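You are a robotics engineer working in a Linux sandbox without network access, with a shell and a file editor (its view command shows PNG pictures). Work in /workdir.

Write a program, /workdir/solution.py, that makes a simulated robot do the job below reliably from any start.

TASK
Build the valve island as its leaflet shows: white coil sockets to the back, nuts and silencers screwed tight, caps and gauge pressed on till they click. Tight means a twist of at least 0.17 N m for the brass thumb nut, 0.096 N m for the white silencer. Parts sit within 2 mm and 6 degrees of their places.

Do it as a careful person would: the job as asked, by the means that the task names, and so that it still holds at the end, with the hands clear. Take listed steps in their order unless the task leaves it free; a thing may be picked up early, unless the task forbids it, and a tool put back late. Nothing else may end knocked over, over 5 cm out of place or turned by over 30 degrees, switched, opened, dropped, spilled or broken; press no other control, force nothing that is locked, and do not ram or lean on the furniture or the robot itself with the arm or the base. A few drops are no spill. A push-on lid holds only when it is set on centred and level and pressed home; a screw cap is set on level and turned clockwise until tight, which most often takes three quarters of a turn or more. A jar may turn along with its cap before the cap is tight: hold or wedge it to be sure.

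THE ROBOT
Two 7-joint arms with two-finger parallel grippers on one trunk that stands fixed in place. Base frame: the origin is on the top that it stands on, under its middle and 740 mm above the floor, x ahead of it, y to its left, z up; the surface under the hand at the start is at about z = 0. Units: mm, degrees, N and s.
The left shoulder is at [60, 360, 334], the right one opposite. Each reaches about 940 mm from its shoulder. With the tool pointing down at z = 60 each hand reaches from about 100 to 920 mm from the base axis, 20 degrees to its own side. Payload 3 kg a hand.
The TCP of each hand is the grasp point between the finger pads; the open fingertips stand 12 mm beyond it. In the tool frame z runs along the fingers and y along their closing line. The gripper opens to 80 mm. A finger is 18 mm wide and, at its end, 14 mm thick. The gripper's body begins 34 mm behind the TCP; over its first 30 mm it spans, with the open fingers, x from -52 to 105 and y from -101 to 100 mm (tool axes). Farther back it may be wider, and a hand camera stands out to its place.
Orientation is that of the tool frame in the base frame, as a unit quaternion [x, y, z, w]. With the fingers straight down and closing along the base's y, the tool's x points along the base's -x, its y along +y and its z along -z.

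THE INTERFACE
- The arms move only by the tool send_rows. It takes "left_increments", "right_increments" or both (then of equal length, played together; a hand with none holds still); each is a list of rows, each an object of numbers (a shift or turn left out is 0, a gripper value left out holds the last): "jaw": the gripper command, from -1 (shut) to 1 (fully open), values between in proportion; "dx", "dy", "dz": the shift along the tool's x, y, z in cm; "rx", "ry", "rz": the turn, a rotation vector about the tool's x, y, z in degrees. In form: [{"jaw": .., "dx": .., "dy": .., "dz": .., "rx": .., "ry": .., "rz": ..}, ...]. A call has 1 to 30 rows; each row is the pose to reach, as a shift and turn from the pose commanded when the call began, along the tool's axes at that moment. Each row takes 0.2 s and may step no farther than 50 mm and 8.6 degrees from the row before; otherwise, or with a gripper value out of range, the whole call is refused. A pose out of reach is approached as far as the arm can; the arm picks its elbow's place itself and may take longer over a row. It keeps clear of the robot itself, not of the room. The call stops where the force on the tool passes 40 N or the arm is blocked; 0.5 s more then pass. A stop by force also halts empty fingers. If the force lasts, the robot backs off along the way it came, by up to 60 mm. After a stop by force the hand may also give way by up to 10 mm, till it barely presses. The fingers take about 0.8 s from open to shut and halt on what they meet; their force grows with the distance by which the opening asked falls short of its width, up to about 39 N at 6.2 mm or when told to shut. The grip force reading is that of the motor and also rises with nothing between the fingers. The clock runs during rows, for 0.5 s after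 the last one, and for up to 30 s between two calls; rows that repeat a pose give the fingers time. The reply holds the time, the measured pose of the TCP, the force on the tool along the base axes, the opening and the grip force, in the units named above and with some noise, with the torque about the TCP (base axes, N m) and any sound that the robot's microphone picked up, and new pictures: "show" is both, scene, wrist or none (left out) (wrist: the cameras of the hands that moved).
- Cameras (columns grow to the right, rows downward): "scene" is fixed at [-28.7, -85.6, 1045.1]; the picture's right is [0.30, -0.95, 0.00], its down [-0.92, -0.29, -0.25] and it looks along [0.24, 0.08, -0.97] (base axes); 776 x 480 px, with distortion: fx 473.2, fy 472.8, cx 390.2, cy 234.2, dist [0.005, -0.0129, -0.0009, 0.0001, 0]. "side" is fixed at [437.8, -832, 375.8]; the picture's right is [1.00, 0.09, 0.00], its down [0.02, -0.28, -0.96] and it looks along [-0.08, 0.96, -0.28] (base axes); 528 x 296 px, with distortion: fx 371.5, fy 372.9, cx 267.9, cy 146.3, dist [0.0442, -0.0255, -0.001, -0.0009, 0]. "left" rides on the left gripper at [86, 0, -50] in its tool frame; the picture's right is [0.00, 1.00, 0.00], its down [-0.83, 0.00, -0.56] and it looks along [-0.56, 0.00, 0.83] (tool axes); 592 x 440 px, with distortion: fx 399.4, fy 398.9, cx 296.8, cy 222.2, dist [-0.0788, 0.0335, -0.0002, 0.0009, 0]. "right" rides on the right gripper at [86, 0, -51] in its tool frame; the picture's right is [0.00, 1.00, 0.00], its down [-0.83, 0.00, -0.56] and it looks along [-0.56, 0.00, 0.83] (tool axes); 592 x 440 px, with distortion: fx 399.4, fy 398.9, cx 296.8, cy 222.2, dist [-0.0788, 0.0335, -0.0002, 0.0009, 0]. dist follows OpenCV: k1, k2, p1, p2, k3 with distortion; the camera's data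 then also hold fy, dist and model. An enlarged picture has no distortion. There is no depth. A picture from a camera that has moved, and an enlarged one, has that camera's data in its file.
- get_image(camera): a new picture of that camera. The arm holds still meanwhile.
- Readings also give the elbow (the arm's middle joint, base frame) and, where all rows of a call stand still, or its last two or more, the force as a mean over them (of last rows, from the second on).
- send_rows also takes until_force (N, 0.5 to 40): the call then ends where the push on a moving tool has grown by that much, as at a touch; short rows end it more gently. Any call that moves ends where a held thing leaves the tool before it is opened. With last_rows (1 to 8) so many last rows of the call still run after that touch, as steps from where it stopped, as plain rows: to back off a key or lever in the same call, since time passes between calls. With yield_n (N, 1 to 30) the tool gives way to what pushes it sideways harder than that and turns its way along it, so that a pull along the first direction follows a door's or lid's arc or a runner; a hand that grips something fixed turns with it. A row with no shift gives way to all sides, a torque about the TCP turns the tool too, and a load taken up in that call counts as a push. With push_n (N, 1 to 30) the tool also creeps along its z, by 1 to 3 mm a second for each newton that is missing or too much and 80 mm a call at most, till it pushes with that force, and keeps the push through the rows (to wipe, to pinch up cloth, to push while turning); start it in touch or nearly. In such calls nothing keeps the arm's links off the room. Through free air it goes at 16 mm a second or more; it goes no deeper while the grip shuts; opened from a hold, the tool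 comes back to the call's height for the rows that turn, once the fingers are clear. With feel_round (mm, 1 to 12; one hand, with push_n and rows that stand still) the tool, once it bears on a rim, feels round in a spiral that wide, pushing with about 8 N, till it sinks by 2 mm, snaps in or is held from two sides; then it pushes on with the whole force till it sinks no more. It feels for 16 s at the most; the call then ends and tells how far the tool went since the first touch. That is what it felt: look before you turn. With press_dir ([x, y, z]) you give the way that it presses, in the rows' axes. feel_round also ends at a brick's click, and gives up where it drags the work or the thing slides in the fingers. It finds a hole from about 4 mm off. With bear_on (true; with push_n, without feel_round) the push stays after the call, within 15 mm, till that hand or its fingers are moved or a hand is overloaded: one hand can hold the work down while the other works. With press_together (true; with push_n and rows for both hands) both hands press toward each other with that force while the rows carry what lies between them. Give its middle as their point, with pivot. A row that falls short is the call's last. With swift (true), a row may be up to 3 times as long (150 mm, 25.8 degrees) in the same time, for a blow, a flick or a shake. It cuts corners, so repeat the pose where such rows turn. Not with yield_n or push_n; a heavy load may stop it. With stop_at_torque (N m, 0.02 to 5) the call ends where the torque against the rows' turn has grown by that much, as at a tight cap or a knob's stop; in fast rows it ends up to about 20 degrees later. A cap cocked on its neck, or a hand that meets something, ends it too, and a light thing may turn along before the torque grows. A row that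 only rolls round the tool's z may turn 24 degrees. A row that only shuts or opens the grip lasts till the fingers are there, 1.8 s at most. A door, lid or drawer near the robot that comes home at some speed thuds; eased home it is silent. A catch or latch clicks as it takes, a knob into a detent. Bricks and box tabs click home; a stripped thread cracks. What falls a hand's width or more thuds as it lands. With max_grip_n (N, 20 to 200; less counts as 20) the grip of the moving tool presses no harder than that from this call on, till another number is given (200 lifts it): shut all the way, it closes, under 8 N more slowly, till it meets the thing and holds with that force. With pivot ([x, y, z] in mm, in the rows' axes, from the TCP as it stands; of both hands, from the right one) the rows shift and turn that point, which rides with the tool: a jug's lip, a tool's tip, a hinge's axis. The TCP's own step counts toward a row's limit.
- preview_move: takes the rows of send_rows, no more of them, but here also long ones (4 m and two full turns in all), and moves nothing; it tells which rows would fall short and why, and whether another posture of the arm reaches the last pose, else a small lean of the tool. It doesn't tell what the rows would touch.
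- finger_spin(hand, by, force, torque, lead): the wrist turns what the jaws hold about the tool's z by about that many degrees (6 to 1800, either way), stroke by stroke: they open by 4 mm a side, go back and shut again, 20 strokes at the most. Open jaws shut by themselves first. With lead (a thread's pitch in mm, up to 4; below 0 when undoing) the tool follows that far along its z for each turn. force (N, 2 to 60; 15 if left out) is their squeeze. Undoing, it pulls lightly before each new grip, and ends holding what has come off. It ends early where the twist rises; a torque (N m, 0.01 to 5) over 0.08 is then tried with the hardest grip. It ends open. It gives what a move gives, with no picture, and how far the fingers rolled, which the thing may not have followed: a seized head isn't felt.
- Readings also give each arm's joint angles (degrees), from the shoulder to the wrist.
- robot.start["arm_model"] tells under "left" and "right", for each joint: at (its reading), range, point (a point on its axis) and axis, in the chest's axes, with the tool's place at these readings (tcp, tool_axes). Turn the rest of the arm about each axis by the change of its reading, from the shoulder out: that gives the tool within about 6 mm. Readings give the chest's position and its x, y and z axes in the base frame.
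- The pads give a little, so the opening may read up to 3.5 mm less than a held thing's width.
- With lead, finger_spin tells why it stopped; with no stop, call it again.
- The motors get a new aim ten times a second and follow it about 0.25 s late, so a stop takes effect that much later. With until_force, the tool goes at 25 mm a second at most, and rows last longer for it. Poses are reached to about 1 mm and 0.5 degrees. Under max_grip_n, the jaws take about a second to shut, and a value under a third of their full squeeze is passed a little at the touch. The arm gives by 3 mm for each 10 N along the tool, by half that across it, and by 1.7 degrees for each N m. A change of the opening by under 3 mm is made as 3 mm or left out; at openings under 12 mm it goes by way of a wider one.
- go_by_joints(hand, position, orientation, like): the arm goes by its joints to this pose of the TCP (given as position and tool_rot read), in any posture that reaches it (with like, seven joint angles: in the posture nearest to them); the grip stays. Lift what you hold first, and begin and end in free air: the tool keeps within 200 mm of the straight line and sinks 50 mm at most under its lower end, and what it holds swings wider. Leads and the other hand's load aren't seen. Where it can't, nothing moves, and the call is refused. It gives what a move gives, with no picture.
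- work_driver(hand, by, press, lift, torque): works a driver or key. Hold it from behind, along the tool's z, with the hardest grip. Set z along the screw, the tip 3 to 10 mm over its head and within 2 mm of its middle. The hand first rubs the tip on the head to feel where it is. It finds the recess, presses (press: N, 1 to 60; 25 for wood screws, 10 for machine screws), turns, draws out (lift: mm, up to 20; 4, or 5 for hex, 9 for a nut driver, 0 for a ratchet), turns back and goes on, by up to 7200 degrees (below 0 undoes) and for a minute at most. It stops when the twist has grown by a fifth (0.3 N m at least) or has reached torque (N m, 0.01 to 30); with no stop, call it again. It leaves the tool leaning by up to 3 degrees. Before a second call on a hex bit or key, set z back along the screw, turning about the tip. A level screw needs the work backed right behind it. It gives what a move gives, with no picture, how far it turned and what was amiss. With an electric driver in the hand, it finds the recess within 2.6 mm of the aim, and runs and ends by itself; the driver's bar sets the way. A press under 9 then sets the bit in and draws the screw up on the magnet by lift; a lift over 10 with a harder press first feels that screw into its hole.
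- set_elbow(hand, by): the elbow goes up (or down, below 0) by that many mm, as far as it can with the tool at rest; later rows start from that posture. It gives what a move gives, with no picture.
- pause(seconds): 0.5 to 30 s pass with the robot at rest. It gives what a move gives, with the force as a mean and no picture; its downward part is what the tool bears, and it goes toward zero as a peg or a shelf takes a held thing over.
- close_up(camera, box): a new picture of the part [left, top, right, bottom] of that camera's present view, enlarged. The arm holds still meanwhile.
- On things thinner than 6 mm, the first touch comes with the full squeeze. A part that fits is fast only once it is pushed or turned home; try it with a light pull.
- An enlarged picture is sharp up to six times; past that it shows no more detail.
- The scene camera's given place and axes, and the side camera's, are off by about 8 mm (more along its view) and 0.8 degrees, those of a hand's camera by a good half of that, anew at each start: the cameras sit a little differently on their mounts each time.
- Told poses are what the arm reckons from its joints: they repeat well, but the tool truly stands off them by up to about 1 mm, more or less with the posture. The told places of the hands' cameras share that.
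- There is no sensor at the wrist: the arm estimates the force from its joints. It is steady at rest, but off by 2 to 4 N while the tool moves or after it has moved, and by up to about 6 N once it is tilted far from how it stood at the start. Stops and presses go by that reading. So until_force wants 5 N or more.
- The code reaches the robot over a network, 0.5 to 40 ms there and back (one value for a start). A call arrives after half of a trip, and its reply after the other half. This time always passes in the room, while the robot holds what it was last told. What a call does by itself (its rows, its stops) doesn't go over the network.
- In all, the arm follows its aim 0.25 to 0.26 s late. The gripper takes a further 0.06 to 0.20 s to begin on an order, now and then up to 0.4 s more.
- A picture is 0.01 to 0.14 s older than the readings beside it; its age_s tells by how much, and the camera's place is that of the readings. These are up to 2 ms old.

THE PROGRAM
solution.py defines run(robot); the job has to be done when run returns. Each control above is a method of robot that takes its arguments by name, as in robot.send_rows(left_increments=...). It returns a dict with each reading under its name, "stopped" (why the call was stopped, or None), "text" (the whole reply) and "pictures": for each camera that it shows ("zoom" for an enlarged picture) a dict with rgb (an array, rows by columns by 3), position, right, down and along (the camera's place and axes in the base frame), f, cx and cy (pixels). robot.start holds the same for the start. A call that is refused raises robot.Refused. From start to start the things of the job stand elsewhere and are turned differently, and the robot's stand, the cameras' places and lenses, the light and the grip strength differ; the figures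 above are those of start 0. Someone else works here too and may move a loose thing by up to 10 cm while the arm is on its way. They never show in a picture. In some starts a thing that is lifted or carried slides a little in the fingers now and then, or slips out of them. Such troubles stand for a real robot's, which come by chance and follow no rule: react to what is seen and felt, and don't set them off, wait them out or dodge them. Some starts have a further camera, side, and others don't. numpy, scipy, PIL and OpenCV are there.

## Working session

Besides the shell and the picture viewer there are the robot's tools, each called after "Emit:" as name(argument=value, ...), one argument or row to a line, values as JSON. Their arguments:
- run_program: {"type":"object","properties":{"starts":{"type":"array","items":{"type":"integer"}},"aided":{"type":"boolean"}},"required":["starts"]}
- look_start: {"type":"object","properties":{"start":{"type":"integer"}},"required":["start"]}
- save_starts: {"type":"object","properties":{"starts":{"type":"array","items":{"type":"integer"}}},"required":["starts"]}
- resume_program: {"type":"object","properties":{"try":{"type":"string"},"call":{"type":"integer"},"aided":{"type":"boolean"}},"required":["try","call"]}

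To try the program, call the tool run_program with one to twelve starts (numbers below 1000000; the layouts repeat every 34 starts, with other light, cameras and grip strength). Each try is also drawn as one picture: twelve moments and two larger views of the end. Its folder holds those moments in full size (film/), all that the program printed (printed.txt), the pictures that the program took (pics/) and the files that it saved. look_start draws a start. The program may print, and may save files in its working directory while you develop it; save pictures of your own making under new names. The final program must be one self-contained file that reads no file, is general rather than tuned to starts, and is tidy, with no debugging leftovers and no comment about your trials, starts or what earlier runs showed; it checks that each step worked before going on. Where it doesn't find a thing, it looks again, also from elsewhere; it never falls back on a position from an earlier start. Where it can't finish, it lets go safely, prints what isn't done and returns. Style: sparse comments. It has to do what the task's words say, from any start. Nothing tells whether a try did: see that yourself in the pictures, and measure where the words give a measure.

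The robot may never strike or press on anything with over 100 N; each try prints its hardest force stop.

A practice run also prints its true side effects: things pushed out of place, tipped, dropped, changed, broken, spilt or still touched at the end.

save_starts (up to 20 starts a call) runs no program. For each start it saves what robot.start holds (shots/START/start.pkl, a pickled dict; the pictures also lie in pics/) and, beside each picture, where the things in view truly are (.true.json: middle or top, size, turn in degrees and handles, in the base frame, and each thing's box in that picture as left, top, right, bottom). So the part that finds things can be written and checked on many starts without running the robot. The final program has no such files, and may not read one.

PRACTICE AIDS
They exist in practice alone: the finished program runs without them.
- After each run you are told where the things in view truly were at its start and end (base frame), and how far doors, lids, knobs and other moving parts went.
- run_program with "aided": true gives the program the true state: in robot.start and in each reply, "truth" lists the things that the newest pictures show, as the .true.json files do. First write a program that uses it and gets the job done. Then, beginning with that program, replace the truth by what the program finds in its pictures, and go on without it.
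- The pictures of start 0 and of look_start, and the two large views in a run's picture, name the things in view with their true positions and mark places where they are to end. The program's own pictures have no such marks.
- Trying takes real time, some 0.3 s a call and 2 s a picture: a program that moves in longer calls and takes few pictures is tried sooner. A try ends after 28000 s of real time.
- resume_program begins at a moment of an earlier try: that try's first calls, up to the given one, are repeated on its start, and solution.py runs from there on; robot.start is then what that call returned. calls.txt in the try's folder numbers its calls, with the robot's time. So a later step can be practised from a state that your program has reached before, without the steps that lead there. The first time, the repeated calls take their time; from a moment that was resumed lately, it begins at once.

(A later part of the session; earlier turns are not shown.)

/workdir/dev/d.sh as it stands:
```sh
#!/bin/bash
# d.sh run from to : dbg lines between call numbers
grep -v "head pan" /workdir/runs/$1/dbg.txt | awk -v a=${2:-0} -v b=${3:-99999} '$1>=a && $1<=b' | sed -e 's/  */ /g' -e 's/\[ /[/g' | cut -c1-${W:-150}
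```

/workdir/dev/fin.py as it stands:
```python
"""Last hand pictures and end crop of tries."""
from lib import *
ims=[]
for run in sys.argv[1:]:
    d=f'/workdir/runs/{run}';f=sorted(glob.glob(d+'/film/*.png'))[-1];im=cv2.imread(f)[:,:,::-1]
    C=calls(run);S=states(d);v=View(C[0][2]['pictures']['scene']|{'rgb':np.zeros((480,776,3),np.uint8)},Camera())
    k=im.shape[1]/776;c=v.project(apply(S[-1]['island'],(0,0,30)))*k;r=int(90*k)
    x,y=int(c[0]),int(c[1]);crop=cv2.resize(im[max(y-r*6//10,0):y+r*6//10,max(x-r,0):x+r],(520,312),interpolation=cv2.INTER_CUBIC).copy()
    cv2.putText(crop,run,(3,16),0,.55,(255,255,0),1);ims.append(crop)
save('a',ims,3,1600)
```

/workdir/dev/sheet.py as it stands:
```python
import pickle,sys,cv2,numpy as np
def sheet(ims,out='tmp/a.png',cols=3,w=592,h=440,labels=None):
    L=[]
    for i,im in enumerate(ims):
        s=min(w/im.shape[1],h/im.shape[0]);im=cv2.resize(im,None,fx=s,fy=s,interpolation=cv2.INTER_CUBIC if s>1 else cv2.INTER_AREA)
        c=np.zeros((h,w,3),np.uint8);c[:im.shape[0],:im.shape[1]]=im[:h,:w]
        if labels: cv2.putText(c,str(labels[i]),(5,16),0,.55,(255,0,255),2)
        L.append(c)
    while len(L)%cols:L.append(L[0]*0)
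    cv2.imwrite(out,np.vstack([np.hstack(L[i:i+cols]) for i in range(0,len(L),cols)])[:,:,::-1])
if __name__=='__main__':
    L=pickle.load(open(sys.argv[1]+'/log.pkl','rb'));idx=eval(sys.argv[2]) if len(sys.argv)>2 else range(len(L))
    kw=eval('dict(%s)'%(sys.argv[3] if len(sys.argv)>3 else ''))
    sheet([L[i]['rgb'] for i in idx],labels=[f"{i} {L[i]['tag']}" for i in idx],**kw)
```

```bash
cd /workdir; cat src/pb_work.py src/pc_job.py
```

```text
# ---------------------------------------------------------------- handling the parts

PECKS = [(0, 0), (1.3, 0), (-1.3, 0), (0, 1.3), (0, -1.3), (2.6, 0), (-2.6, 0), (3.9, 0), (-3.9, 0)]


class Worker:
    def __init__(self, finder):
        self.finder, self.room, self.rig = finder, finder.room, finder.rig
        self.planner, self.hold, self.source = Planner(self.room), None, None

    def rise(self, hand, least=0.0):
        rig, T = self.rig, self.rig.tool(hand)
        boxes = bounds(rig.opening(hand), self.room.loads[hand])
        if apply(T, boxes[:, BOX_CORNERS])[..., 2].min() < self.room.table + 125:
            start, high, _ = self.room.way_up(hand, rig.joints(hand), T, boxes, max(least, 3))
            rig.back_off(hand, shift(z=3) @ T, start, high)

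    def lower(self, hand, *goals, force=TOUCH, step=2.5):
        """Goes gently through the goals; gives how far above the last one the tool was stopped.
        As the force is only an estimate, a touch counts once it has come twice in the same place."""
        height = np.inf
        for _ in range(5):
            stopped = self.rig.glide(hand, *goals, step=step, until_force=force)["stopped"] or ""
            T = self.rig.tool(hand)
            before, height = height, (T - goals[-1])[2, 3]
            if "as was asked" not in stopped or before - height < 0.7 or height < 0.3:
                break
            goals = [goal for goal in goals if goal[2, 3] < T[2, 3]]
        return height

    def feel(self, hand, force):
        """Feels round for the way in, and pushes down with that force."""
        down = -self.rig.tool(hand)[2, :3]
        self.rig.call("send_rows", **{hand + "_increments": [{"dz": 0.0}] * 3}, push_n=force, feel_round=4,
                      press_dir=down.tolist())

    def peck(self, hand, T, entry, depth, force):
        """Lowers the tool to depth over T, and a little aside as long as the load stays on the rim, at entry.
        Gives the height over T at which it has gone in, or None."""
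        axes, heights = turn("z", line_yaw(T[:3, 1]))[:3, :3], []

        def dip(x, y):
            at = shift(*axes @ (x, y, 0)) @ T
            if heights:
                top = max(heights) + 3
                self.rig.glide(hand, shift(z=top - heights[-1]) @ self.rig.tool(hand), shift(z=top) @ at, step=4)
            heights.append(self.lower(hand, shift(z=depth) @ at, force=force, step=1.5) + depth)
            self.check_load(hand)

        for x, y in PECKS:
            dip(x, y)
            if heights[-1] < entry - 1.7 or heights[-1] < max(heights) - 2.5:
                return heights[-1]
            if min(heights) > entry + 5:
                return None
        dip(*PECKS[np.argmin(heights) if np.ptp(heights) > 1.5 else 0])
        return heights[-1] if heights[-1] < max(heights) - 2.5 else None

    def go_over(self, hand, stance, height=45.0):
        """Brings the tool to that height over the stance."""
        above = shift(z=height) @ stance.T
        self.room.park(other(hand))
        try:
            self.room.travel(hand, stance.q_high, stance.high)
            self.check_load(hand)
            if not self.rig.can_glide(hand, above, stance.T):
                raise Trouble("the arm cannot go down there")
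        except Trouble:
            self.check_load(hand)
            self.planner.failed += [(hand, stance.T)] * 2
            raise
        return above

    def grips_load(self, hand):
        width = self.hold.width
        return (0.5 * width if self.hold.rough else width - 4.5) < self.rig.opening(hand) < width + 2.5

    def check_load(self, hand):
        load = self.room.loads[hand]
        if load and self.rig.opening(hand) < 2.5:
            part, self.room.loads[hand] = load[0], None
            part.T = self.rig.tool(hand) @ load[1]
            self.finder.lost.append(part)
            raise Trouble(f"the {part.name} slipped out of the fingers")

    def grip(self, plan):
        rig, room, hand, part, stance = self.rig, self.room, plan.hand, plan.part, plan.pick
        self.hold, before = plan.hold, part.T
        rig.jaws(hand, stance.opening)
        rig.glide(hand, self.go_over(hand, stance) @ shift(z=-30))
        self.finder.confirm(rig.look(hand), part)
        T = part.T @ inv(before) @ stance.T
        if stands_round(part):
            T = shift(*(part.T - before)[:3, 3]) @ stance.T
        self.planner.need = 0.0
        fresh = self.planner.clearance(T, plan.hold.width, 1.0)
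        try:
            if fresh is None:
                raise Trouble(f"no room for the fingers at the {part.name}")
            if fresh.opening != stance.opening:
                rig.jaws(hand, fresh.opening)
            if self.lower(hand, shift(z=40) @ fresh.T, fresh.T) > 2:
                raise Trouble(f"the hand met something at the {part.name}")
            rig.jaws(hand, 0)
            if not self.grips_load(hand):
                rig.jaws(hand, max(fresh.opening, rig.opening(hand) + 6))
                raise Trouble(f"the {part.name} was not gripped")
        except Trouble:
            self.planner.failed.append((hand, T))
            raise
        held = inv(rig.tool(hand)) @ part.T
        held[1, 3] -= apply(held, plan.hold.point)[1]
        room.loads[hand], self.source = (part, held), copy.copy(stance)
        self.source.T, self.source.opening = rig.tool(hand), fresh.opening
        room.replace([part], [])

    def aim(self, hand, berth, goal):
        """Looks at load and berth together; gives the tool's pose with the load at goal, and a stance for it
        unless the load has shifted too far in the fingers."""
        part, before = self.room.loads[hand]
        view = self.rig.look(hand)
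        held, _ = self.finder.in_hand(view, part, before, self.hold)
        self.room.loads[hand] = (part, held)
        T = self.finder.drift(view, berth, [(part.shape, view.tool @ held)]) @ goal @ inv(held)
        for self.planner.need in (0.9, -0.8) if alike(inv(held), inv(before), 9, 12) else ():
            if stance := self.planner.clearance(goal @ inv(held), self.hold.width, berth.drop + 1):
                return T, stance
        return T, None

    def descend(self, hand, stance, height=0.0):
        """Brings the load to that height over the stance, the last part of the way by feel."""
        self.rig.glide(hand, self.go_over(hand, stance, max(45, height + 30)))
        self.lower(hand, shift(z=height) @ stance.T, step=5)
        self.check_load(hand)

    def unload(self, hand, T):
        """From now on the load counts as a thing that lies at T."""
        part = self.room.loads[hand][0]
        part.T, self.room.loads[hand] = T, None
        self.room.replace([], [part])

    def withdraw(self, hand, opening):
        self.rig.jaws(hand, opening)
        above = shift(z=45) @ self.rig.tool(hand)
        self.rig.back_off(hand, above, above @ shift(z=-30), step=12)

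    def set_down(self, hand, stance, T):
        self.descend(hand, stance)
        self.unload(hand, T)
        self.withdraw(hand, stance.opening)

    def put_plan(self, hand, berth):
        self.rise(hand, 45)
        self.check_load(hand)
        return self.planner.put_held(hand, self.room.loads[hand][1], self.hold.width, berth)

    def insert(self, hand, berth):
        """Brings the load into the berth; gives its pose at home, the tool's pose with it there, and the stance."""
        for _ in range(3):
            goal, planned = self.put_plan(hand, berth)
            self.descend(hand, planned, berth.entry + 12 - planned.lift)
            T, stance = self.aim(hand, berth, goal)
            if stance:
                self.lower(hand, shift(z=berth.entry + 3) @ T)
                if berth.seat(self, hand, T, stance):
                    return goal, shift(*(self.rig.tool(hand) - T)[:2, 3]) @ T, stance
                self.planner.failed.append((hand, T))
        raise Trouble(f"the {berth.name} does not go in")

    def verify(self, hand, part, berth):
        """Makes sure by eye that the part sits at home."""
        views = [self.rig.look(hand)]
        seen = self.finder.at_berth(views[0], part, berth)
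        if seen.score < 0.33:
            self.rise(hand)
            if view := self.finder.close_look(part.centre):
                views.append(view)
                seen = max(seen, self.finder.at_berth(view, part, berth), key=lambda t: t.score)
        if seen.score < 0.33 and not part.attached:
            askew = self.finder.askew(views, part, berth.entry)
            if self.finder.convincing(askew):
                seen = askew
            elif seen.score < 0.25:
                self.finder.lose(part)
                raise Trouble(f"the {part.name} did not stay in its place")
        off = untwist(inv(part.T) @ seen.T)
        off[2], off[5] = max(off[2], 0), off[5] * (KINDS[part.name].period != ROUND)
        if self.finder.convincing(seen) and (np.linalg.norm(off[:3]) > 1.9 or np.linalg.norm(off[3:]) > 5):
            part.doubts += 1
            if part.doubts < 3:
                part.T = shift(z=off[2]) @ part.T if part.attached else seen.T
                self.room.update()
                raise Trouble(f"the {part.name} is not home")
            print(f"The {part.name} may not be quite home.")
        return off, seen.score

    def move(self, plan):
        hand, part, berth = plan.hand, plan.part, plan.berth
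        self.grip(plan)
        if plan.place is plan.pick:
            goal, stance = pose(berth.T[:3, 3], part.T[:3, :3]), self.source
            T = shift(z=(goal - part.T)[2, 3]) @ stance.T
        elif berth.base is None:
            goal, stance = self.put_plan(hand, berth)
            self.set_down(hand, stance, berth.settled(goal))
            if plan.hold.rough or stance.lift > 7:
                self.finder.lose(part)
            return
        else:
            goal, T, stance = self.insert(hand, berth)
        self.unload(hand, goal)
        part.steady = True
        try:
            berth.fasten(self, hand, part, T, stance)
        finally:
            self.withdraw(hand, stance.opening)
        self.verify(hand, part, berth)

    def put_back(self, hand):
        """Sets the load down where it was taken, or failing that on a free spot, or on whatever is under it."""
        part, held = self.room.loads[hand]
        rests = [None] if alike(self.source.T @ held, part.T, 3, 5) else []
        rests += [Rest(part, spot, round(tilt_of(part.T))) for spot in self.planner.free_spots(part)[:3]]
        for rest in rests:
            try:
                self.rise(hand, 45)
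                goal, stance = self.put_plan(hand, rest) if rest else (part.T, self.source)
                self.set_down(hand, stance, rest.settled(goal) if rest else goal)
            except Trouble as trouble:
                print(f"Putting the {part.name} down: {trouble}")
            if self.room.loads[hand] is None:
                return
        T = self.rig.tool(hand)
        self.lower(hand, shift(z=self.room.table - T[2, 3]) @ T, force=6)
        self.unload(hand, self.rig.tool(hand) @ held)
        self.finder.lose(part)
        self.withdraw(hand, self.hold.width + 12)

    def clear_hands(self):
        for hand in HANDS:
            if self.room.loads[hand]:
                self.put_back(hand)
            self.rise(hand)

    def clear_way(self, steps):
        """Takes away the parts that the next steps would shut in."""
        for _ in range(8):
            try:
                self.clear_hands()
                self.finder.find_lost()
                if (plan := self.planner.clearing_move(steps)) is None:
                    return
                self.move(plan)
            except Trouble as trouble:
                print(f"Clearing the way: {trouble}")

    def fit_part(self, berth):
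        """Gets a part of the berth's kind home in it, in as many moves and tries as that takes."""
        for _ in range(20):
            try:
                self.clear_hands()
                self.finder.find_lost()
                parts = self.room.named(berth.name)
                parts = ([t for t in parts if t.attached and berth.has(t)] or [t for t in parts if t.loose]
                         or [self.finder.search(berth.name)])
                if parts[0] is None:
                    print(f"No {berth.name} was found.")
                    return False
                plan = self.planner.next_move(parts, berth)
                if plan is None:
                    print(f"The hands cannot get at the {berth.name}.")
                    return False
                self.move(plan)
                if plan.berth is berth:
                    plan.part.fitted = True
                    return True
            except Trouble as trouble:
                print(f"{berth.name}: {trouble}")
        return False


# ---------------------------------------------------------------- the job

class PressFit(Berth):
    fastened = True

    def seat(self, worker, hand, T, stance):
        worker.rig.sounds.clear()
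        return worker.peck(hand, T, self.entry, -4, 6) is not None

    def fasten(self, worker, hand, part, T, stance):
        """Presses till it clicks: first in the grip, then with the shut fingers on its top."""
        rig = worker.rig

        def press(*forces):
            for force in (*forces, None):
                if any(word in sound for sound in rig.sounds for word in ("snap", "click")):
                    rig.sounds.clear()
                    return True
                if force:
                    rig.glide(hand, shift(z=-20) @ rig.tool(hand), step=1.2, until_force=force)
            return False

        part.attached = press(22, 34, 34)
        if not part.attached:
            rig.jaws(hand, stance.opening)
            top = apply(self.T, part.shape.corners)[:, 2].max()
            above = pose((*self.T[:2, 3], top + 34), rig.tool(hand)[:3, :3])
            rig.glide(hand, pose((*T[:2, 3], top + 34), above[:3, :3]), above, step=10)
            rig.jaws(hand, 0)
            worker.lower(hand, shift(z=-24) @ above, force=6)
            part.attached = press(36)
            rig.back_off(hand, above, step=10)
        if not part.attached:
            raise Trouble(f"the {self.name} did not click")


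class Thread(Berth):
    """The part drops in as far as loose over its place before the thread takes. It is turned by stroke degrees
    at a time, in a grip of that squeeze."""

    fastened, pitch = True, 1.0

    def __init__(self, name, T, base, entry, loose, stroke, squeeze, torque):
        super().__init__(name, T, base, entry, 0.0, min(stroke, 90))
        self.loose, self.stroke, self.squeeze, self.torque = loose, stroke, squeeze, torque

    def seat(self, worker, hand, T, stance):
        return worker.peck(hand, T, self.entry, 0, 6) is not None

    def spin(self, rig, hand, T, by):
        """Turns the part; gives how far, and whether the twist was reached."""
        start = rig.tool(hand)
        reply = rig.call("finger_spin", hand=hand, by=by, force=self.squeeze, torque=self.torque, lead=self.pitch)
        if reply["stopped"] and "twist" not in reply["stopped"]:
            raise Trouble(f"the {self.name} could not be turned ({reply['stopped']})")
        end = rig.tool(hand)
        height = np.clip((end - T)[2, 3], 0, self.loose + 1)
        rig.glide(hand, pose(T[:3, 3] + height * UP, (start if by <= self.sweep else end)[:3, :3]))
        return reply["fingers rolled"], bool(reply["stopped"])

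    def fasten(self, worker, hand, part, T, stance):
        """Turns till the twist is there twice running."""
        part.attached, turned, was_tight = True, 0.0, False
        while turned < 360 * (self.loose / self.pitch + 3):
            rolled, tight = self.spin(worker.rig, hand, T, 60 if was_tight else self.stroke)
            if tight and was_tight:
                return
            turned, was_tight = turned + max(rolled, 30), tight
        raise Trouble(f"the {self.name} does not get tight")


class FirstNut(Thread):
    """Stops just clear of the bar: tightened alone, the nut would tip the bar up over the nearest valve."""

    def fasten(self, worker, hand, part, T, stance):
        rig, bar = worker.rig, None

        def at(height, u=0.0):
            return pose(T[:3, 3] + height * UP + u * self.T[:3, 0], rig.tool(hand)[:3, :3])

        def touch(u):
            rig.glide(hand, at(32, u), step=12)
            height = worker.lower(hand, at(-6, u), force=6, step=1.5)
            rig.back_off(hand, at(32, u), step=12)
            return height

        gap = 0.0 if part.attached else min((rig.tool(hand) - T)[2, 3], self.loose + 0.5) - 1.5
        part.attached = True
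        for _ in range(5):
            by = 360 * (gap - 0.5) / self.pitch
            while by > 30:
                rolled, tight = self.spin(rig, hand, T, min(by, self.stroke))
                by = 0 if tight else by - max(rolled, 30)
            rig.jaws(hand, stance.opening)
            rig.glide(hand, at(32), step=12)
            rig.jaws(hand, 0)
            bar = touch(54) if bar is None else bar
            gap = touch(0) - bar - part.shape.corners[:, 2].max()
            if gap < 1.1:
                return
            rig.jaws(hand, stance.opening)
            worker.lower(hand, at(gap), step=5)
        raise Trouble("the nut does not go down its stud")


def leaflet_steps(room):
    island, base = room.island, room.named("manifold")[0]

    def at(u, v, z):
        return island @ shift(u, v, z), base

    valves = dict(zip(("blue valve", "red valve", "block", "green valve"), STATIONS))
    stems = [u for name, u in valves.items() if name != "block"]
    steps = [Berth("seal", *at(u, 0, 0), entry=12, drop=7) for u in STATIONS]
    # The block has no stem to take it by, so it goes in while its neighbours' stems are not yet in the way.
    steps += [Berth(name, *at(valves[name], 0, 5), entry=7) for name in sorted(valves, key="block".__ne__)]
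    steps += [Berth("bar", *at(0, STUDS[0][1], 37), entry=18.5, drop=3)]
    steps += [kind("nut", *at(*STUDS[side], 45), entry=10.5, loose=6.5, stroke=540, squeeze=40, torque=0.24)
              for kind, side in ((FirstNut, 0), (Thread, 1), (Thread, 0))]
    steps += [Berth("coil", *at(u, STEM_BACK, 37), entry=37, drop=3) for u in stems]
    steps += [PressFit("cap", *at(u, STEM_BACK, 65), entry=9, drop=0) for u in stems]
    steps += [Thread("silencer", *at(*port, 0), entry=8, loose=4, stroke=60, squeeze=25, torque=0.135)
              for port in EXHAUSTS]
    return steps + [PressFit("gauge", *at(*GAUGE_PORT, -10), entry=10, drop=0)]


def run(robot):
    room = Room(Rig(robot))
    survey = Survey(room)
    worker, steps = Worker(Finder(survey)), None
    try:
        survey.explore()
        worker.finder.take_stock()
        steps = leaflet_steps(room)
        while steps:
            worker.clear_way(steps)
            if not worker.fit_part(steps[0]):
                break
            steps.pop(0)
    except Trouble as trouble:
        print(f"Stopped: {trouble}")
    try:
        worker.clear_hands()
        for hand in HANDS:
            room.park(hand)
    except Trouble as trouble:
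        print(f"The hands could not be parked: {trouble}")
    if steps is None or steps:
        print("Not done:", "everything" if steps is None else ", ".join(step.name for step in steps))
```

```bash
cd /workdir/dev; rm -f ../tmp/a.png; timeout 200 python3 fin.py 011_start39 011_start42 011_start45 011_start47 011_start48 011_start55 011_start56 011_start57 011_start58; cat t55.py; cat logwrap.py; cat exp2.py; cat lib.py
```

```text
from lib import *
run=sys.argv[1];C=calls(run);st=dict(C[0][2]);A=arms(0)
for i,(name,args,r,dt) in enumerate(C[1:],1):
    if int(sys.argv[2])<=i<=int(sys.argv[3]):
        h=args.get('hand') or ('left' if 'left_increments' in args else 'right')
        if name=='preview_move':
            rows=args[h+'_increments'];T=pose(st[h+'_position'],Rotation.from_quat(st[h+'_tool_rot']).as_matrix());G=T@twist(np.array([rows[-1][k] for k in ROW_KEYS])*(10,10,10,1,1,1))
            print(i,'pre',h,len(rows),G[:3,3].round(),round(line_yaw(G[:3,1])),round(tilt_of(G@DOWN)),r.get('text',r)[:int(sys.argv[4])].replace('\n',' '))
        elif name!='get_image': print(i,name,h,np.round(r.get(h+'_position',[0])),np.round(r.get(h+'_joint angles',[0])),r.get('refused',''),r.get('stopped') or '')
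    if 'refused' not in r: st.update(r)


import pickle as _pickle, time as _time, traceback as _tb
_LOG, _CAP = None, 4500
class _Late(BaseException): pass
def _dbg(*a):
    with open("dbg.txt", "a") as f: print(_LOG.n if _LOG else "", *[np.round(x, 2) if isinstance(x, (float, np.ndarray)) else x for x in a], file=f)
class _Log:
    def __init__(s, robot):
        s.r, s.Refused, s.start, s.n = robot, robot.Refused, robot.start, 0; s.t0 = _time.time()
        s.f = open("calls.pkl", "wb"); s.put("start", {}, robot.start, 0)
    def put(s, name, args, reply, dt):
        reply = dict(reply)
        if "pictures" in reply: reply["pictures"] = {c: {k: v for k, v in p.items() if k != "rgb"} for c, p in reply["pictures"].items()}
        _pickle.dump((name, args, reply, dt), s.f); s.f.flush()
    def __getattr__(s, name):
        def f(**k):
            t = _time.time(); s.n += 1
            if t - s.t0 > _CAP: raise _Late()
            try: r = getattr(s.r, name)(**k)
            except s.Refused as e:
                s.put(name, k, {"refused": str(e)}, _time.time() - t); raise
            s.put(name, k, r, _time.time() - t); return r
        return f
def _state(room):
    rig = room.rig
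    th = lambda t: (t.name, t.T, t.score, t.fitted, [s.corners for s in t.shape.solids] if t.name == "strangers" else None)
    return dict(n=_LOG.n, island=room.island, things=[th(t) for t in room.things], loads={h: l and (th(l[0]), l[1]) for h, l in room.loads.items()},
                cams={h: (c.fix, c.mat, c.arm.errors, c.mount, c.offset) for h, c in rig.cameras.items()})
def _spy(cls, name, before=None, after=None):
    f = getattr(cls, name, None)
    if f is None: return
    def g(s, *a, **k):
        x = before(s, *a, **k) if before else None
        r = f(s, *a, **k)
        if after: after(s, r, x, *a, **k)
        return r
    setattr(cls, name, g)
def _save(room, tag):
    with open("states.pkl", "ab") as f: _pickle.dump({**_state(room), "tag": tag}, f)
def _look(s, hand): _save(_ROOM[0], "look")
_ROOM = []
_spy(Room, "__init__", None, lambda s, r, x, rig: _ROOM.append(s))
_spy(Rig, "look", lambda s, hand: _ROOM[-1].island is not None and _save(_ROOM[-1], "look"))
_spy(Worker, "fit_part", lambda s, b: (_save(s.room, "step"), _dbg("STEP", b.name, "t", s.rig.state["time_s"])))
_spy(Worker, "move", lambda s, p: _dbg(" plan", p.hand, "at", p.part.centre.round(), "tilt", round(tilt_of(p.part.T)), "slant", round(tilt_of(p.pick.T @ DOWN)), round(tilt_of(p.place.T @ DOWN)), "w", p.hold[2], p.pick.opening, "lift", p.pick.lift, p.place.lift, "cost", p.cost, "to", p.berth.base.name if p.berth.base else (p.berth.spot.round(), p.berth.tilt, round(tilt_of(p.goal))), "INPLACE" * (p.place is p.pick), "ROUGH" * p.hold.rough, p.part.name))
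_spy(Finder, "confirm", lambda s, v, p: p.T, lambda s, r, x, v, p: _dbg("  confirm", untwist(inv(x) @ p.T)[[0, 1, 5]], p.score))
_spy(Finder, "in_hand", None, lambda s, r, _, v, p, x, hold: _dbg("  in_hand", np.r_[apply(r[0], hold[0]) - apply(x, hold[0]), untwist(r[0] @ inv(x))[3:]], r[1], "op", [s.rig.opening(h) for h in HANDS]))
def _extra(s, r, x, control, **k):
    more = {a: b for a, b in r.items() if not a.startswith(("left_", "right_", "chest")) and a not in ("text", "pictures", "time_s") and b is not None}
    more = {a: str(b)[:70] for a, b in more.items() if "joints allow" not in a and "head pan" not in a and "so far" not in a and a != "taken" and "changed by as much" not in str(b)}
    if more and control not in ("preview_move", "finger_spin"): _dbg("   >", control, more)
_spy(Rig, "call", None, _extra)
_spy(Finder, "drift", None, lambda s, r, x, v, b, *a: _dbg("  drift", untwist(inv(b.T) @ r @ b.T)[[0, 1, 2, 5]]))
_spy(Finder, "askew", None, lambda s, r, x, v, p, e: _dbg("  askew", untwist(inv(p.T) @ r.T), r.score))
_spy(Planner, "clearing_move", lambda s, st: _time.process_time(), lambda s, r, x, st: (r or _time.process_time() - x > 5) and _dbg(" CLEAR", r and r.part.name, round(_time.process_time() - x)))
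_spy(Finder, "changes", None, lambda s, r, x: _dbg("  changes", *[p.round() for p in r]))
_spy(Finder, "inspect", None, lambda s, r, x, n, p, f: _dbg("  inspect", p.round(), r and r.score))
_spy(Worker, "peck", None, lambda s, r, x, *a: _dbg("  peck", r))
_spy(Finder, "search", lambda s, *a, **k: _dbg(" search", *a), lambda s, r, x, *a, **k: _dbg(" found", *((r.centre.round(), round(tilt_of(r.T)), r.score) if r else [None])))
_spy(Worker, "verify", None, lambda s, r, x, *a: _dbg("  verify", *(r if isinstance(r, tuple) else [r])))
_spy(Worker, "lower", None, lambda s, r, x, *a, **k: s.rig.state["stopped"] and _dbg("  stop", r))
_spy(Trouble, "__init__", lambda s, *a: _dbg("  TROUBLE", *a))
_run = run
def run(robot):
    global _LOG
    t, c = _time.time(), _time.process_time()
    _LOG = _Log(robot)
    try: _run(_LOG)
    except _Late: print("WALL CAP")
    except Exception: print(_tb.format_exc()[-900:])
    print("wall", round(_time.time() - t), "cpu", round(_time.process_time() - c))
def _mech(s, r, x, control, **k):
    if control == "finger_spin" or "push_n" in k or k.get("until_force", 0) > 10:
        h = k.get("hand") or min(HANDS, key=lambda h: s.tool(h)[2, 3])
        _dbg("   #", control, k.get("until_force", ""), (inv(_ROOM[-1].island) @ s.tool(h))[:3, 3], "op", s.opening(h), r.get("fingers rolled", ""), r.get("strokes", ""), (r["stopped"] or "")[:60] if control == "finger_spin" or "push_n" in k else "", r.get("heard", ""))
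_spy(Rig, "call", None, _mech)
_spy(Room, "allows", None, lambda s, r, x, h, T: r or _dbg("  denied", h, T[:3, 3].round(), round(tilt_of(T @ DOWN))))
_spy(Room, "hop", None, lambda s, r, x, h, T, q: r or _dbg("  declined", h, T[:3, 3].round(), q.round(), s.base_gaps(h, q).round()))

_fit, _seat, _bad = Worker.fit_part, PressFit.seat, []
def _fit_part(s, b):
    names = {x.name for x in _bad}
    under = any(np.linalg.norm((x.T - b.T)[:2, 3]) < 15 for x in _bad if x.name != "bar")
    if under or (b.name in ("bar", "nut") and names - {"nut"}): _bad.append(b); return True
    if not _fit(s, b): _bad.append(b); print("FAILED", b.name)
    return True
Worker.fit_part = _fit_part
PressFit.seat = lambda s, *a: _seat(s, *a) or s.name == "cap"
import os;os.environ['OMP_NUM_THREADS']=os.environ['OPENBLAS_NUM_THREADS']='1'
import sys,pickle,json,time,glob
sys.path.insert(0,'/workdir/dev')
for _f in sorted(glob.glob('/workdir/src/p*.py')): exec(compile(open(_f).read(),_f,'exec'))
from sheet import sheet
np.set_printoptions(precision=2,suppress=True,linewidth=200)
def start(s): return pickle.load(open(f'/workdir/shots/{s}/start.pkl','rb'))
def things(s):
    seen={}
    for f in glob.glob(f'/workdir/shots/{s}/pics/*.true.json'):
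        for t in json.load(open(f))['things']: seen[(t['name'],tuple(t['centre']))]=t
    return list(seen.values())
def arms(s=0):
    d=start(s);c=pose(d['chest position'],np.array(d['chest axes']).T)
    return {h:Arm(d['arm_model'][h],c) for h in HANDS}
def views_of(run,cams=None):
    cams=cams or {}
    out=[]
    for p in pickle.load(open(f'/workdir/runs/{run}/log.pkl','rb')):
        v=View(p,cams.setdefault(p['cam'],Camera()));v.p=p;out.append(v)
    return out
def overlay(view,items,z=4,pad=12,others=(),box=None):
    O=[Outline(view,s,T,[*others,*[x for x in items if x[1] is not T]]) for s,T in items]
    uv=np.vstack([o.uv for o in O]+[np.zeros((0,2))])
    if box is None:
        if len(uv)==0: return view.rgb
        lo=np.maximum(uv.min(0)-pad,0).astype(int);hi=np.minimum(uv.max(0)+pad,(view.width,view.height)).astype(int)
    else: lo,hi=np.maximum(np.array(box[:2]),0).astype(int),np.array(box[2:]).astype(int)
    im=cv2.resize(view.rgb[lo[1]:hi[1],lo[0]:hi[0]],None,fx=z,fy=z,interpolation=cv2.INTER_CUBIC)
    for p in uv: cv2.circle(im,tuple((((p-lo+.5)*z-.5)*8).astype(int).tolist()),int(8*max(1,z/4)),(255,0,255),-1,cv2.LINE_AA,3)
    return im
def calls(run):
    out=[]
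    with open(f'/workdir/runs/{run}/calls.pkl','rb') as f:
        while True:
            try: out.append(pickle.load(f))
            except Exception: break
    files=sorted(glob.glob(f'/workdir/runs/{run}/pics/*.png'),key=lambda x:int(os.path.basename(x).split('_')[0]));used={}
    for name,args,reply,dt in out:
        for cam,p in reply.get('pictures',{}).items():
            mine=[x for x in files if x.endswith(f'_{cam}.png')]
            k=used.get(cam,0)
            while k<len(mine) and np.abs(np.array(json.load(open(mine[k][:-3]+'json'))['position'] if json.load(open(mine[k][:-3]+'json')).get('position') else p['position'])-p['position']).max()>.2: k+=1
            if k<len(mine): p['file']=mine[k]
            used[cam]=k+1
    return out
def loaded(reply):
    r=dict(reply)
    if 'pictures' in r: r['pictures']={c:{**p,'rgb':cv2.imread(p['file'])[:,:,::-1].copy()} for c,p in r['pictures'].items() if 'file' in p}
    return r
class Replay:
    """Feeds the logged replies back, whatever is asked, as long as the controls match."""
    class Refused(Exception): pass
    def __init__(s,run): s.log=calls(run);s.start=loaded(s.log[0][2]);s.i=0
    def __getattr__(s,name):
        def f(**k):
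            s.i+=1
            if s.i>=len(s.log) or s.log[s.i][0]!=name: raise EOFError(f'replay differs at {s.i}: {name}')
            if 'refused' in s.log[s.i][2]: raise s.Refused(s.log[s.i][2]['refused'])
            return loaded(s.log[s.i][2])
        return f
def run_views(run,upto=10**9):
    """The rig and the hand views of a run, without replaying its logic."""
    R=Replay(run);rig=Rig(R);vs=[]
    for i,(name,args,reply,dt) in enumerate(R.log[1:upto],1):
        if name=='get_image' and args['camera'] in HANDS and 'refused' not in reply:
            R.i=i-1;v=rig.look(args['camera']);v.call=i;v.hand=args['camera'];v.opening=rig.opening(v.hand);v.q=rig.joints(v.hand);vs.append(v)
        elif name!='get_image': rig.state.update({k:x for k,x in reply.items() if k!='pictures'})
    return rig,vs
def surveyed(run,upto=10**9):
    """A Survey as it stands after the cameras are settled, from a run's pictures."""
    import os
    rig,vs=run_views(run,upto);room=Room(rig);sv=Survey(room);f=f'/workdir/runs/{run}/sight.pkl'
    if os.path.exists(f): Ts=pickle.load(open(f,'rb'))
    else: Ts=[sight_manifold(v) for v in vs];pickle.dump(Ts,open(f,'wb'))
    sv.views=vs;sv.sightings=[(v,T) for v,T in zip(vs,Ts) if T is not None]
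    T=shift(*np.median([T[:2,3] for v,T in sv.sightings],0),28)@turn('z',-90)
    room.things=[Thing('manifold',T),Thing('fittings',T)];sv.set_island(T);sv.settle_cameras()
    return sv
def states(d):
    out=[]
    with open(d+'/states.pkl','rb') as f:
        while True:
            try: out.append(pickle.load(f))
            except Exception: return out
def restore(room,st):
    def th(name,T,score,fitted,solids):
        shape=None
        if solids: shape=Shape([Solid([(c[c[:,2]==z,:2],z) for z in np.unique(c[:,2])]) for c in solids],(),3.)
        t=Thing(name,T,score,shape);t.fitted=fitted;return t
    room.island=st['island'];room.table=room.island[2,3]-DECK;room.things=[th(*t) for t in st['things']];room.update()
    room.loads={h:l and (th(*l[0]),l[1]) for h,l in st['loads'].items()}
    for h,(fix,mat,err,*more) in st['cams'].items():
        c=room.rig.cameras[h];c.fix,c.mat,c.arm.errors=fix,mat,np.r_[err,0,0,0][:10]
        if more: c.mount,c.offset=more
class Past:
    """A logged run: at(n) gives the room as it stood at picture call n, with that view."""
    def __init__(s,run):
        s.R=Replay(run);s.S=states(f'/workdir/runs/{run}');s.rig=Rig(s.R);s.room=Room(s.rig);s.sv=Survey(s.room);s.F=Finder(s.sv)
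        s.pics=[i for i,c in enumerate(s.R.log) if c[0]=='get_image']
    def at(s,n):
        s.rig.state=dict(s.R.start)
        for name,args,reply,dt in s.R.log[1:n+1]: s.rig.state.update({k:x for k,x in reply.items() if k!='pictures'})
        st=[x for x in s.S if x['n']<n or (x['n']==n and x['tag']=='step')];restore(s.room,st[-1])
        if s.R.log[n][0]=='get_image' and s.R.log[n][1]['camera'] in HANDS:
            s.R.i=n-1;h=s.R.log[n][1]['camera'];v=Rig.look(s.rig,h);v.hand=h;v.call=n;return v
def save(name,ims,cols=3,w=None):
    H=max(i.shape[0] for i in ims);W=max(i.shape[1] for i in ims);rows=-(-len(ims)//cols)
    out=np.zeros((rows*H,cols*W,3),np.uint8)
    for k,i in enumerate(ims): out[k//cols*H:k//cols*H+i.shape[0],k%cols*W:k%cols*W+i.shape[1]]=i
    if w and out.shape[1]>w: out=cv2.resize(out,None,fx=w/out.shape[1],fy=w/out.shape[1],interpolation=cv2.INTER_AREA)
    cv2.imwrite(f'/workdir/tmp/{name}.png',out[:,:,::-1])
def marked(view,shape,T,others=(),size=330,r=None):
    """Crop with edge points, green where borne out."""
    o=Outline(view,shape,T,others,3.);c=view.project(apply(T,shape.middle));r=r or int(shape.radius*view.focal[0]/np.linalg.norm(view.eye-apply(T,shape.middle)))+8;z=size/(2*r)
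    M=np.float32([[z,0,(r-c[0])*z],[0,z,(r-c[1])*z]]);im=cv2.warpAffine(view.rgb,M,(size,size),flags=cv2.INTER_CUBIC)
    if o.count:
        off,m=o.peaks(1.5);g=np.exp(-.5*off**2)*np.minimum(m/.6,1)
        for p,x in zip(o.uv,g): cv2.circle(im,tuple(((M@np.r_[p,1])*8).astype(int).tolist()),10,(int(255*(1-x)),int(255*x),0),-1,cv2.LINE_AA,3)
    cv2.putText(im,'%.2f f%.2f'%(rate([view],shape,T,others),tone_fill(view,shape,T,others)),(3,16),0,.55,(255,255,0),1)
    return im
```

View /workdir/tmp/a.png

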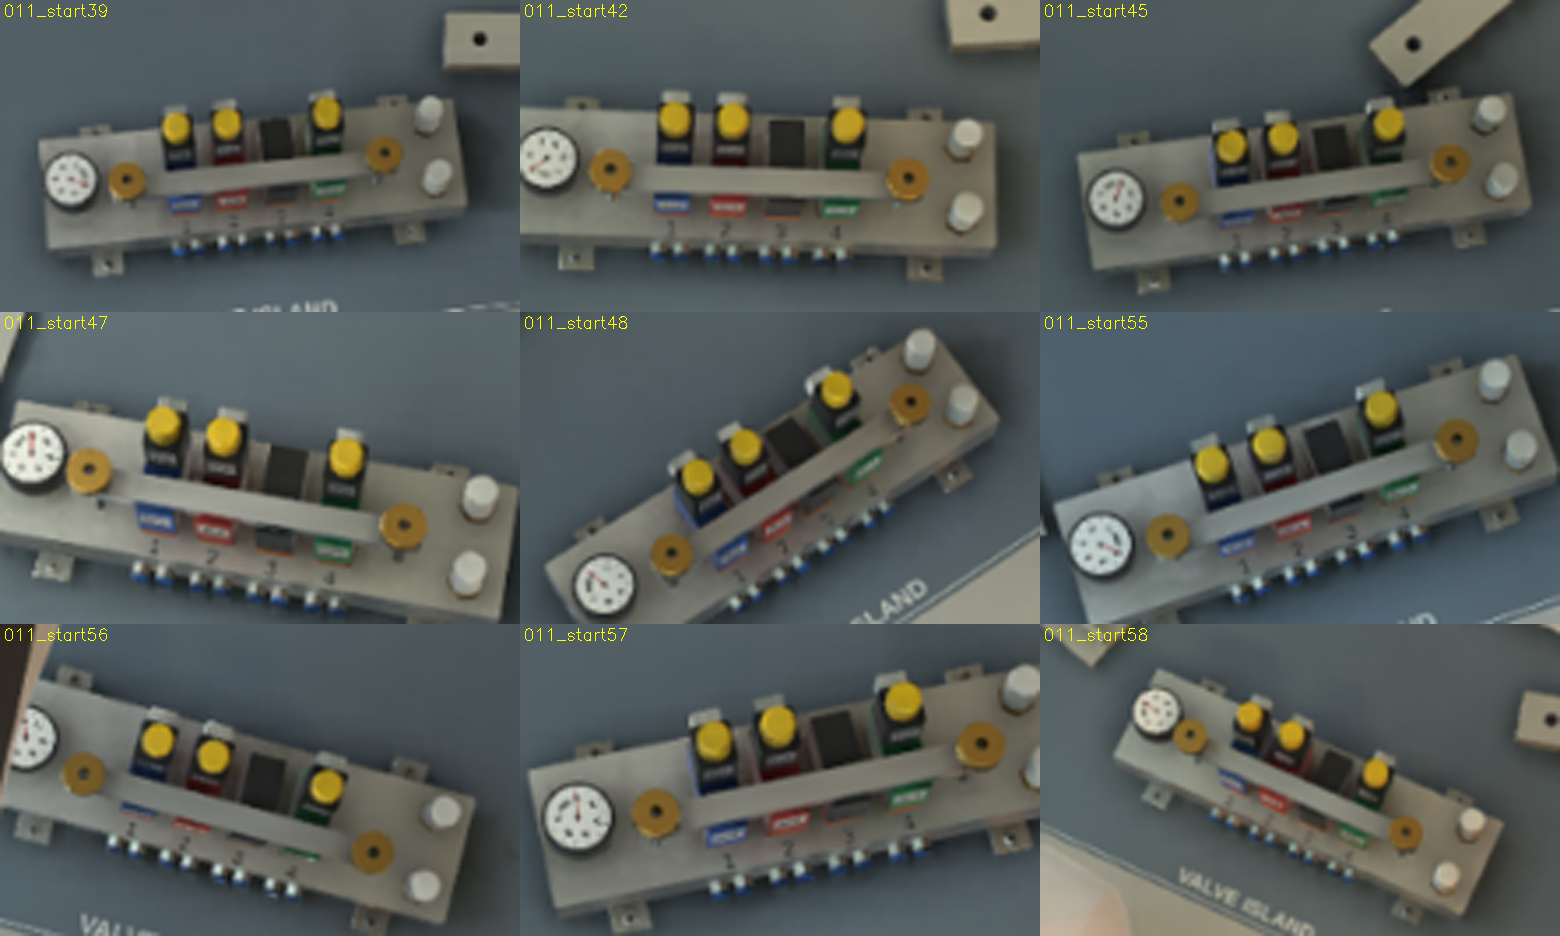

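```bash
cd /workdir/dev; grep -n "STEP block" ../runs/011_start44/dbg.txt; W=170 ./d.sh 011_start44 | awk '/STEP block/{f=1} f' | head -50
```

```text
40:197 STEP block t 290.5
197 STEP block t 290.5
198 denied right [163. 299. 23.] 40
201 denied left [163. 299. 22.] 50
202 denied right [163. 299. 22.] 50
203 denied left [163. 298. 26.] 60
204 denied right [163. 298. 26.] 60
205 denied left [163. 300. 23.] 10
206 denied left [171. 301. 25.] 10
207 denied right [164. 300. 23.] 20
208 denied left [167. 299. 23.] 10
209 denied right [160. 301. 23.] 20
210 denied right [168. 299. 23.] 20
211 denied left [171. 299. 23.] 10
212 denied right [163. 299. 23.] 40
213 denied left [170. 295. 23.] 10
214 denied left [163. 299. 22.] 50
215 denied right [163. 299. 22.] 50
216 denied right [164. 295. 23.] 40
217 denied left [164. 295. 22.] 50
218 denied right [164. 295. 22.] 50
219 denied left [163. 303. 22.] 50
220 denied right [164. 291. 23.] 40
221 denied left [164. 291. 22.] 50
222 denied right [164. 291. 22.] 50
223 denied left [162. 307. 24.] 50
224 denied right [164. 300. 23.] 20
225 denied right [164. 300. 25.] 30
226 denied left [164. 300. 23.] 40
227 denied left [165. 300. 22.] 50
228 denied right [165. 300. 22.] 50
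229 denied right [163. 299. 23.] 40
230 denied left [165. 300. 26.] 60
232 denied left [163. 299. 22.] 50
233 denied right [163. 299. 22.] 50
234 denied left [163. 298. 26.] 60
235 denied right [163. 298. 26.] 60
236 denied left [220. 280. 23.] 0
239 denied left [232. 319. 50.] 0
240 denied right [232. 319. 50.] 0
241 denied left [232. 319. 50.] 0
243 denied right [229. 393. 50.] 0
268 denied left [232. 319. 50.] 0
269 denied right [232. 319. 50.] 0
270 denied right [232. 319. 50.] 0
272 denied right [232. 319. 50.] 0
273 denied left [232. 319. 50.] 0
274 denied right [232. 319. 50.] 0
278 denied left [232. 319. 50.] 0
279 denied right [232. 319. 50.] 0
280 denied right [232. 319. 50.] 10
```

```bash
cd /workdir/dev; W=170 ./d.sh 011_start53 | grep -n -B6 -A3 "cannot go down" | head -60
```

```text
405-1130 denied left [180. -209. 13.] 0
406-1136 denied left [180. -209. 13.] 0
407-1137 denied left [180. -209. 13.] 0
408-1161 denied left [180. -208. 14.] 10
409-1165 denied left [179. -209. 14.] 10
410-1182 plan right at [180. -209. 7.] tilt 0 slant 0 0 w 18 32 lift 0.0 0.0 cost 12.32 to manifold cap
411:1186 TROUBLE the arm cannot go down there
412-1191 denied left [180. -209. 13.] 0
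413-1192 denied left [180. -209. 13.] 0
414-1198 denied left [180. -209. 13.] 0
415-1199 denied left [180. -209. 13.] 0
416-1205 denied left [180. -209. 13.] 0
417-1206 denied left [180. -209. 13.] 0
418-1230 denied left [180. -208. 14.] 10
419-1234 denied left [179. -209. 14.] 10
420-1251 plan right at [180. -209. 7.] tilt 0 slant 0 0 w 18 32 lift 0.0 0.0 cost 12.44 to manifold cap
421:1255 TROUBLE the arm cannot go down there
422-1260 denied left [180. -209. 13.] 0
423-1261 denied left [180. -209. 13.] 0
424-1267 denied left [180. -209. 13.] 0
425-1268 denied left [180. -209. 13.] 0
426-1274 denied left [180. -209. 13.] 0
427-1275 denied left [180. -209. 13.] 0
428-1299 denied left [180. -208. 14.] 10
429-1304 denied left [179. -209. 14.] 10
430-1321 plan right at [180. -209. 7.] tilt 0 slant 0 0 w 18 32 lift 0.0 0.0 cost 13.12 to manifold cap
431:1325 TROUBLE the arm cannot go down there
432-1331 denied left [180. -209. 13.] 0
433-1332 denied right [180. -209. 13.] 0
434-1333 denied left [180. -209. 13.] 0
--
442-1367 denied left [181. -209. 14.] 10
443-1368 denied left [181. -208. 14.] 10
444-1372 denied left [180. -210. 14.] 10
445-1376 denied left [180. -208. 14.] 10
446-1381 denied left [179. -209. 14.] 10
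447-1400 plan right at [180. -209. 7.] tilt 0 slant 0 0 w 18 32 lift 0.0 0.0 cost 14.32 to manifold cap
448:1404 TROUBLE the arm cannot go down there
449-1410 denied left [180. -209. 13.] 0
450-1411 denied right [180. -209. 13.] 0
451-1412 denied left [180. -209. 13.] 0
--
461-1447 denied left [181. -209. 14.] 10
462-1448 denied left [181. -208. 14.] 10
463-1452 denied left [180. -210. 14.] 10
464-1455 denied left [180. -208. 14.] 10
465-1460 denied left [179. -209. 14.] 10
466-1479 plan right at [180. -209. 7.] tilt 0 slant 0 0 w 18 32 lift 0.0 0.0 cost 15.13 to manifold cap
467:1483 TROUBLE the arm cannot go down there
468-1489 denied left [180. -209. 13.] 0
469-1490 denied right [180. -209. 13.] 0
470-1491 denied left [180. -209. 13.] 0
--
482-1527 denied left [181. -208. 14.] 10
483-1531 denied left [180. -210. 14.] 10
484-1534 denied left [180. -208. 14.] 10
485-1535 denied right [180. -208. 14.] 10
486-1539 denied left [179. -209. 14.] 10
487-1558 plan right at [180. -209. 7.] tilt 0 slant 0 0 w 18 32 lift 0.0 0.0 cost 15.61 to manifold cap
488:1562 TROUBLE the arm cannot go down there
```

```bash
cd /workdir/dev; python3 t55.py 011_start53 1178 1190 420; python3 t55.py 011_start53 1251 1256 420; W=170 ./d.sh 011_start53 | grep -v denied | awk '/STEP cap/{f=1} f' | head -40
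```

```text
1178 pre left 1 [ 181. -207.   16.] 60 20 every row is in reach
1179 pre left 1 [ 181. -207.  144.] 60 20 every row is in reach
1180 pre left 1 [ 181. -207.   16.] 75 20 every row is in reach
1181 pre left 1 [ 181. -207.  144.] 75 20 every row is in reach
1182 pre left 1 [ 179. -207.   16.] 120 20 left hand would fall short: row 1 (row 1: the arm would meet the robot's body; short by 116.0 mm and 16.0 degrees; another posture of the arm reaches the last pose)
1183 send_rows right [ 320. -470.  620.] [ -4. -42. -10. 112.  -7. 109. -13.]  
1184 go_by_joints right [ 572. -322.  510.] [  7. -27.   6. 138. -80.  46. -13.]  
1185 go_by_joints right [ 215. -165.  142.] [  19.  -12.   22.  163. -153.  -16.  -15.]  
1186 pre right 9 [ 180. -209.   13.] -150 0 right hand would fall short: row 8, 9 (row 8: joint 3 at its end (1 is at the shoulder); short by 13.0 mm and 0.0 degrees; another posture of the arm reaches the last pose)
1187 go_by_joints right [ 571. -325.  509.] [  6. -27.   7. 138. -80.  46. -14.]  
1188 go_by_joints right [ 320. -470.  620.] [ -4. -42. -10. 112.  -7. 109. -13.]  
1189 pre left 1 [ 180. -209.   14.] -75 0 every row is in reach
1190 pre right 1 [ 181. -209.   13.] -75 0 right hand would fall short: row 1 (row 1: the arm would meet the robot's body; short by 317.0 mm and 35.0 degrees; another posture of the arm reaches the last pose)
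1251 pre left 1 [ 179. -207.   16.] 120 20 left hand would fall short: row 1 (row 1: the arm would meet the robot's body; short by 116.0 mm and 16.0 degrees; another posture of the arm reaches the last pose)
1252 send_rows right [ 320. -470.  620.] [ -4. -42. -10. 112.  -7. 109. -13.]  
1253 go_by_joints right [ 572. -322.  509.] [  8. -27.   6. 138. -81.  47. -28.]  
1254 go_by_joints right [ 215. -166.  141.] [  17.  -12.   22.  164. -151.  -16.  -48.]  
1255 pre right 8 [ 180. -209.   13.] -120 0 right hand would fall short: row 7, 8 (row 7: joint 3 at its end (1 is at the shoulder); short by 13.0 mm and 0.0 degrees; another posture of the arm reaches the last pose)
1256 go_by_joints right [ 570. -328.  507.] [  5. -27.   8. 138. -78.  46. -30.]  
1027 STEP cap t 1588.4
1093 plan right at [324. -1. 7.] tilt 0 slant 0 0 w 18 32 lift 0.0 0.0 cost 3.93 to manifold cap
1099 confirm [1.4 0.52 1. ] 0.93
1110 in_hand [-0.06 0.33 -0.03 0.08 0.03 -0. ] 0.64 op [80.1, 16.8]
1110 drift [-0.21 -0.18 -0.2 0.09]
1113 stop 5.38
1113 peck 1.38
1114 > send_rows {'heard': 'snap'}
1114 # send_rows 22 [-51.76 13.31 78.75] op 16.8 snap
1117 drift [0.1 -0.04 -0.23 -0.03]
1117 verify [-0.04 0.17 0.65 0.21 0.35 0. ] 0.81
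1117 STEP cap t 1636.7
1182 plan right at [180. -209. 7.] tilt 0 slant 0 0 w 18 32 lift 0.0 0.0 cost 12.32 to manifold cap
1186 TROUBLE the arm cannot go down there
1251 plan right at [180. -209. 7.] tilt 0 slant 0 0 w 18 32 lift 0.0 0.0 cost 12.44 to manifold cap
1255 TROUBLE the arm cannot go down there
1321 plan right at [180. -209. 7.] tilt 0 slant 0 0 w 18 32 lift 0.0 0.0 cost 13.12 to manifold cap
1325 TROUBLE the arm cannot go down there
1400 plan right at [180. -209. 7.] tilt 0 slant 0 0 w 18 32 lift 0.0 0.0 cost 14.32 to manifold cap
1404 TROUBLE the arm cannot go down there
1479 plan right at [180. -209. 7.] tilt 0 slant 0 0 w 18 32 lift 0.0 0.0 cost 15.13 to manifold cap
1483 TROUBLE the arm cannot go down there
1558 plan right at [180. -209. 7.] tilt 0 slant 0 0 w 18 32 lift 0.0 0.0 cost 15.61 to manifold cap
1562 TROUBLE the arm cannot go down there
1640 plan left at [180. -209. 7.] tilt 0 slant 10 10 w 18 32 lift 1.0 0.0 cost 16.11 to manifold cap
1646 confirm [0.06 1.04 1.35] 0.87
1655 in_hand [0.13 0.02 0.09 0.02 -0.16 -0. ] 0.36 op [16.8, 31.8]
1655 drift [-0.3 0.35 -0.37 0.01]
1658 stop 5.48
1658 peck 1.48
1659 > send_rows {'heard': 'snap'}
1659 # send_rows 22 [-16.8 13.76 78.87] op 16.8 snap
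1662 drift [-0.24 0.48 -0.19 0.07]
1662 verify [0.26 -0.03 0.28 0.59 0.43 0. ] 0.86
1662 STEP cap t 1797.3
1662 STEP silencer t 1797.3
1662 plan right at [453. 16. 27.] tilt 0 slant 0 0 w 18 32 lift 0.0 0.0 cost 5.79 to manifold silencer
1670 confirm [0. -0.76 8.44] 0.78
1678 in_hand [0.48 0.33 0.26 -0.16 -0.13 0.05] 0.77 op [31.8, 16.4]
1678 drift [-0.11 -0.23 0. -0.01]
```

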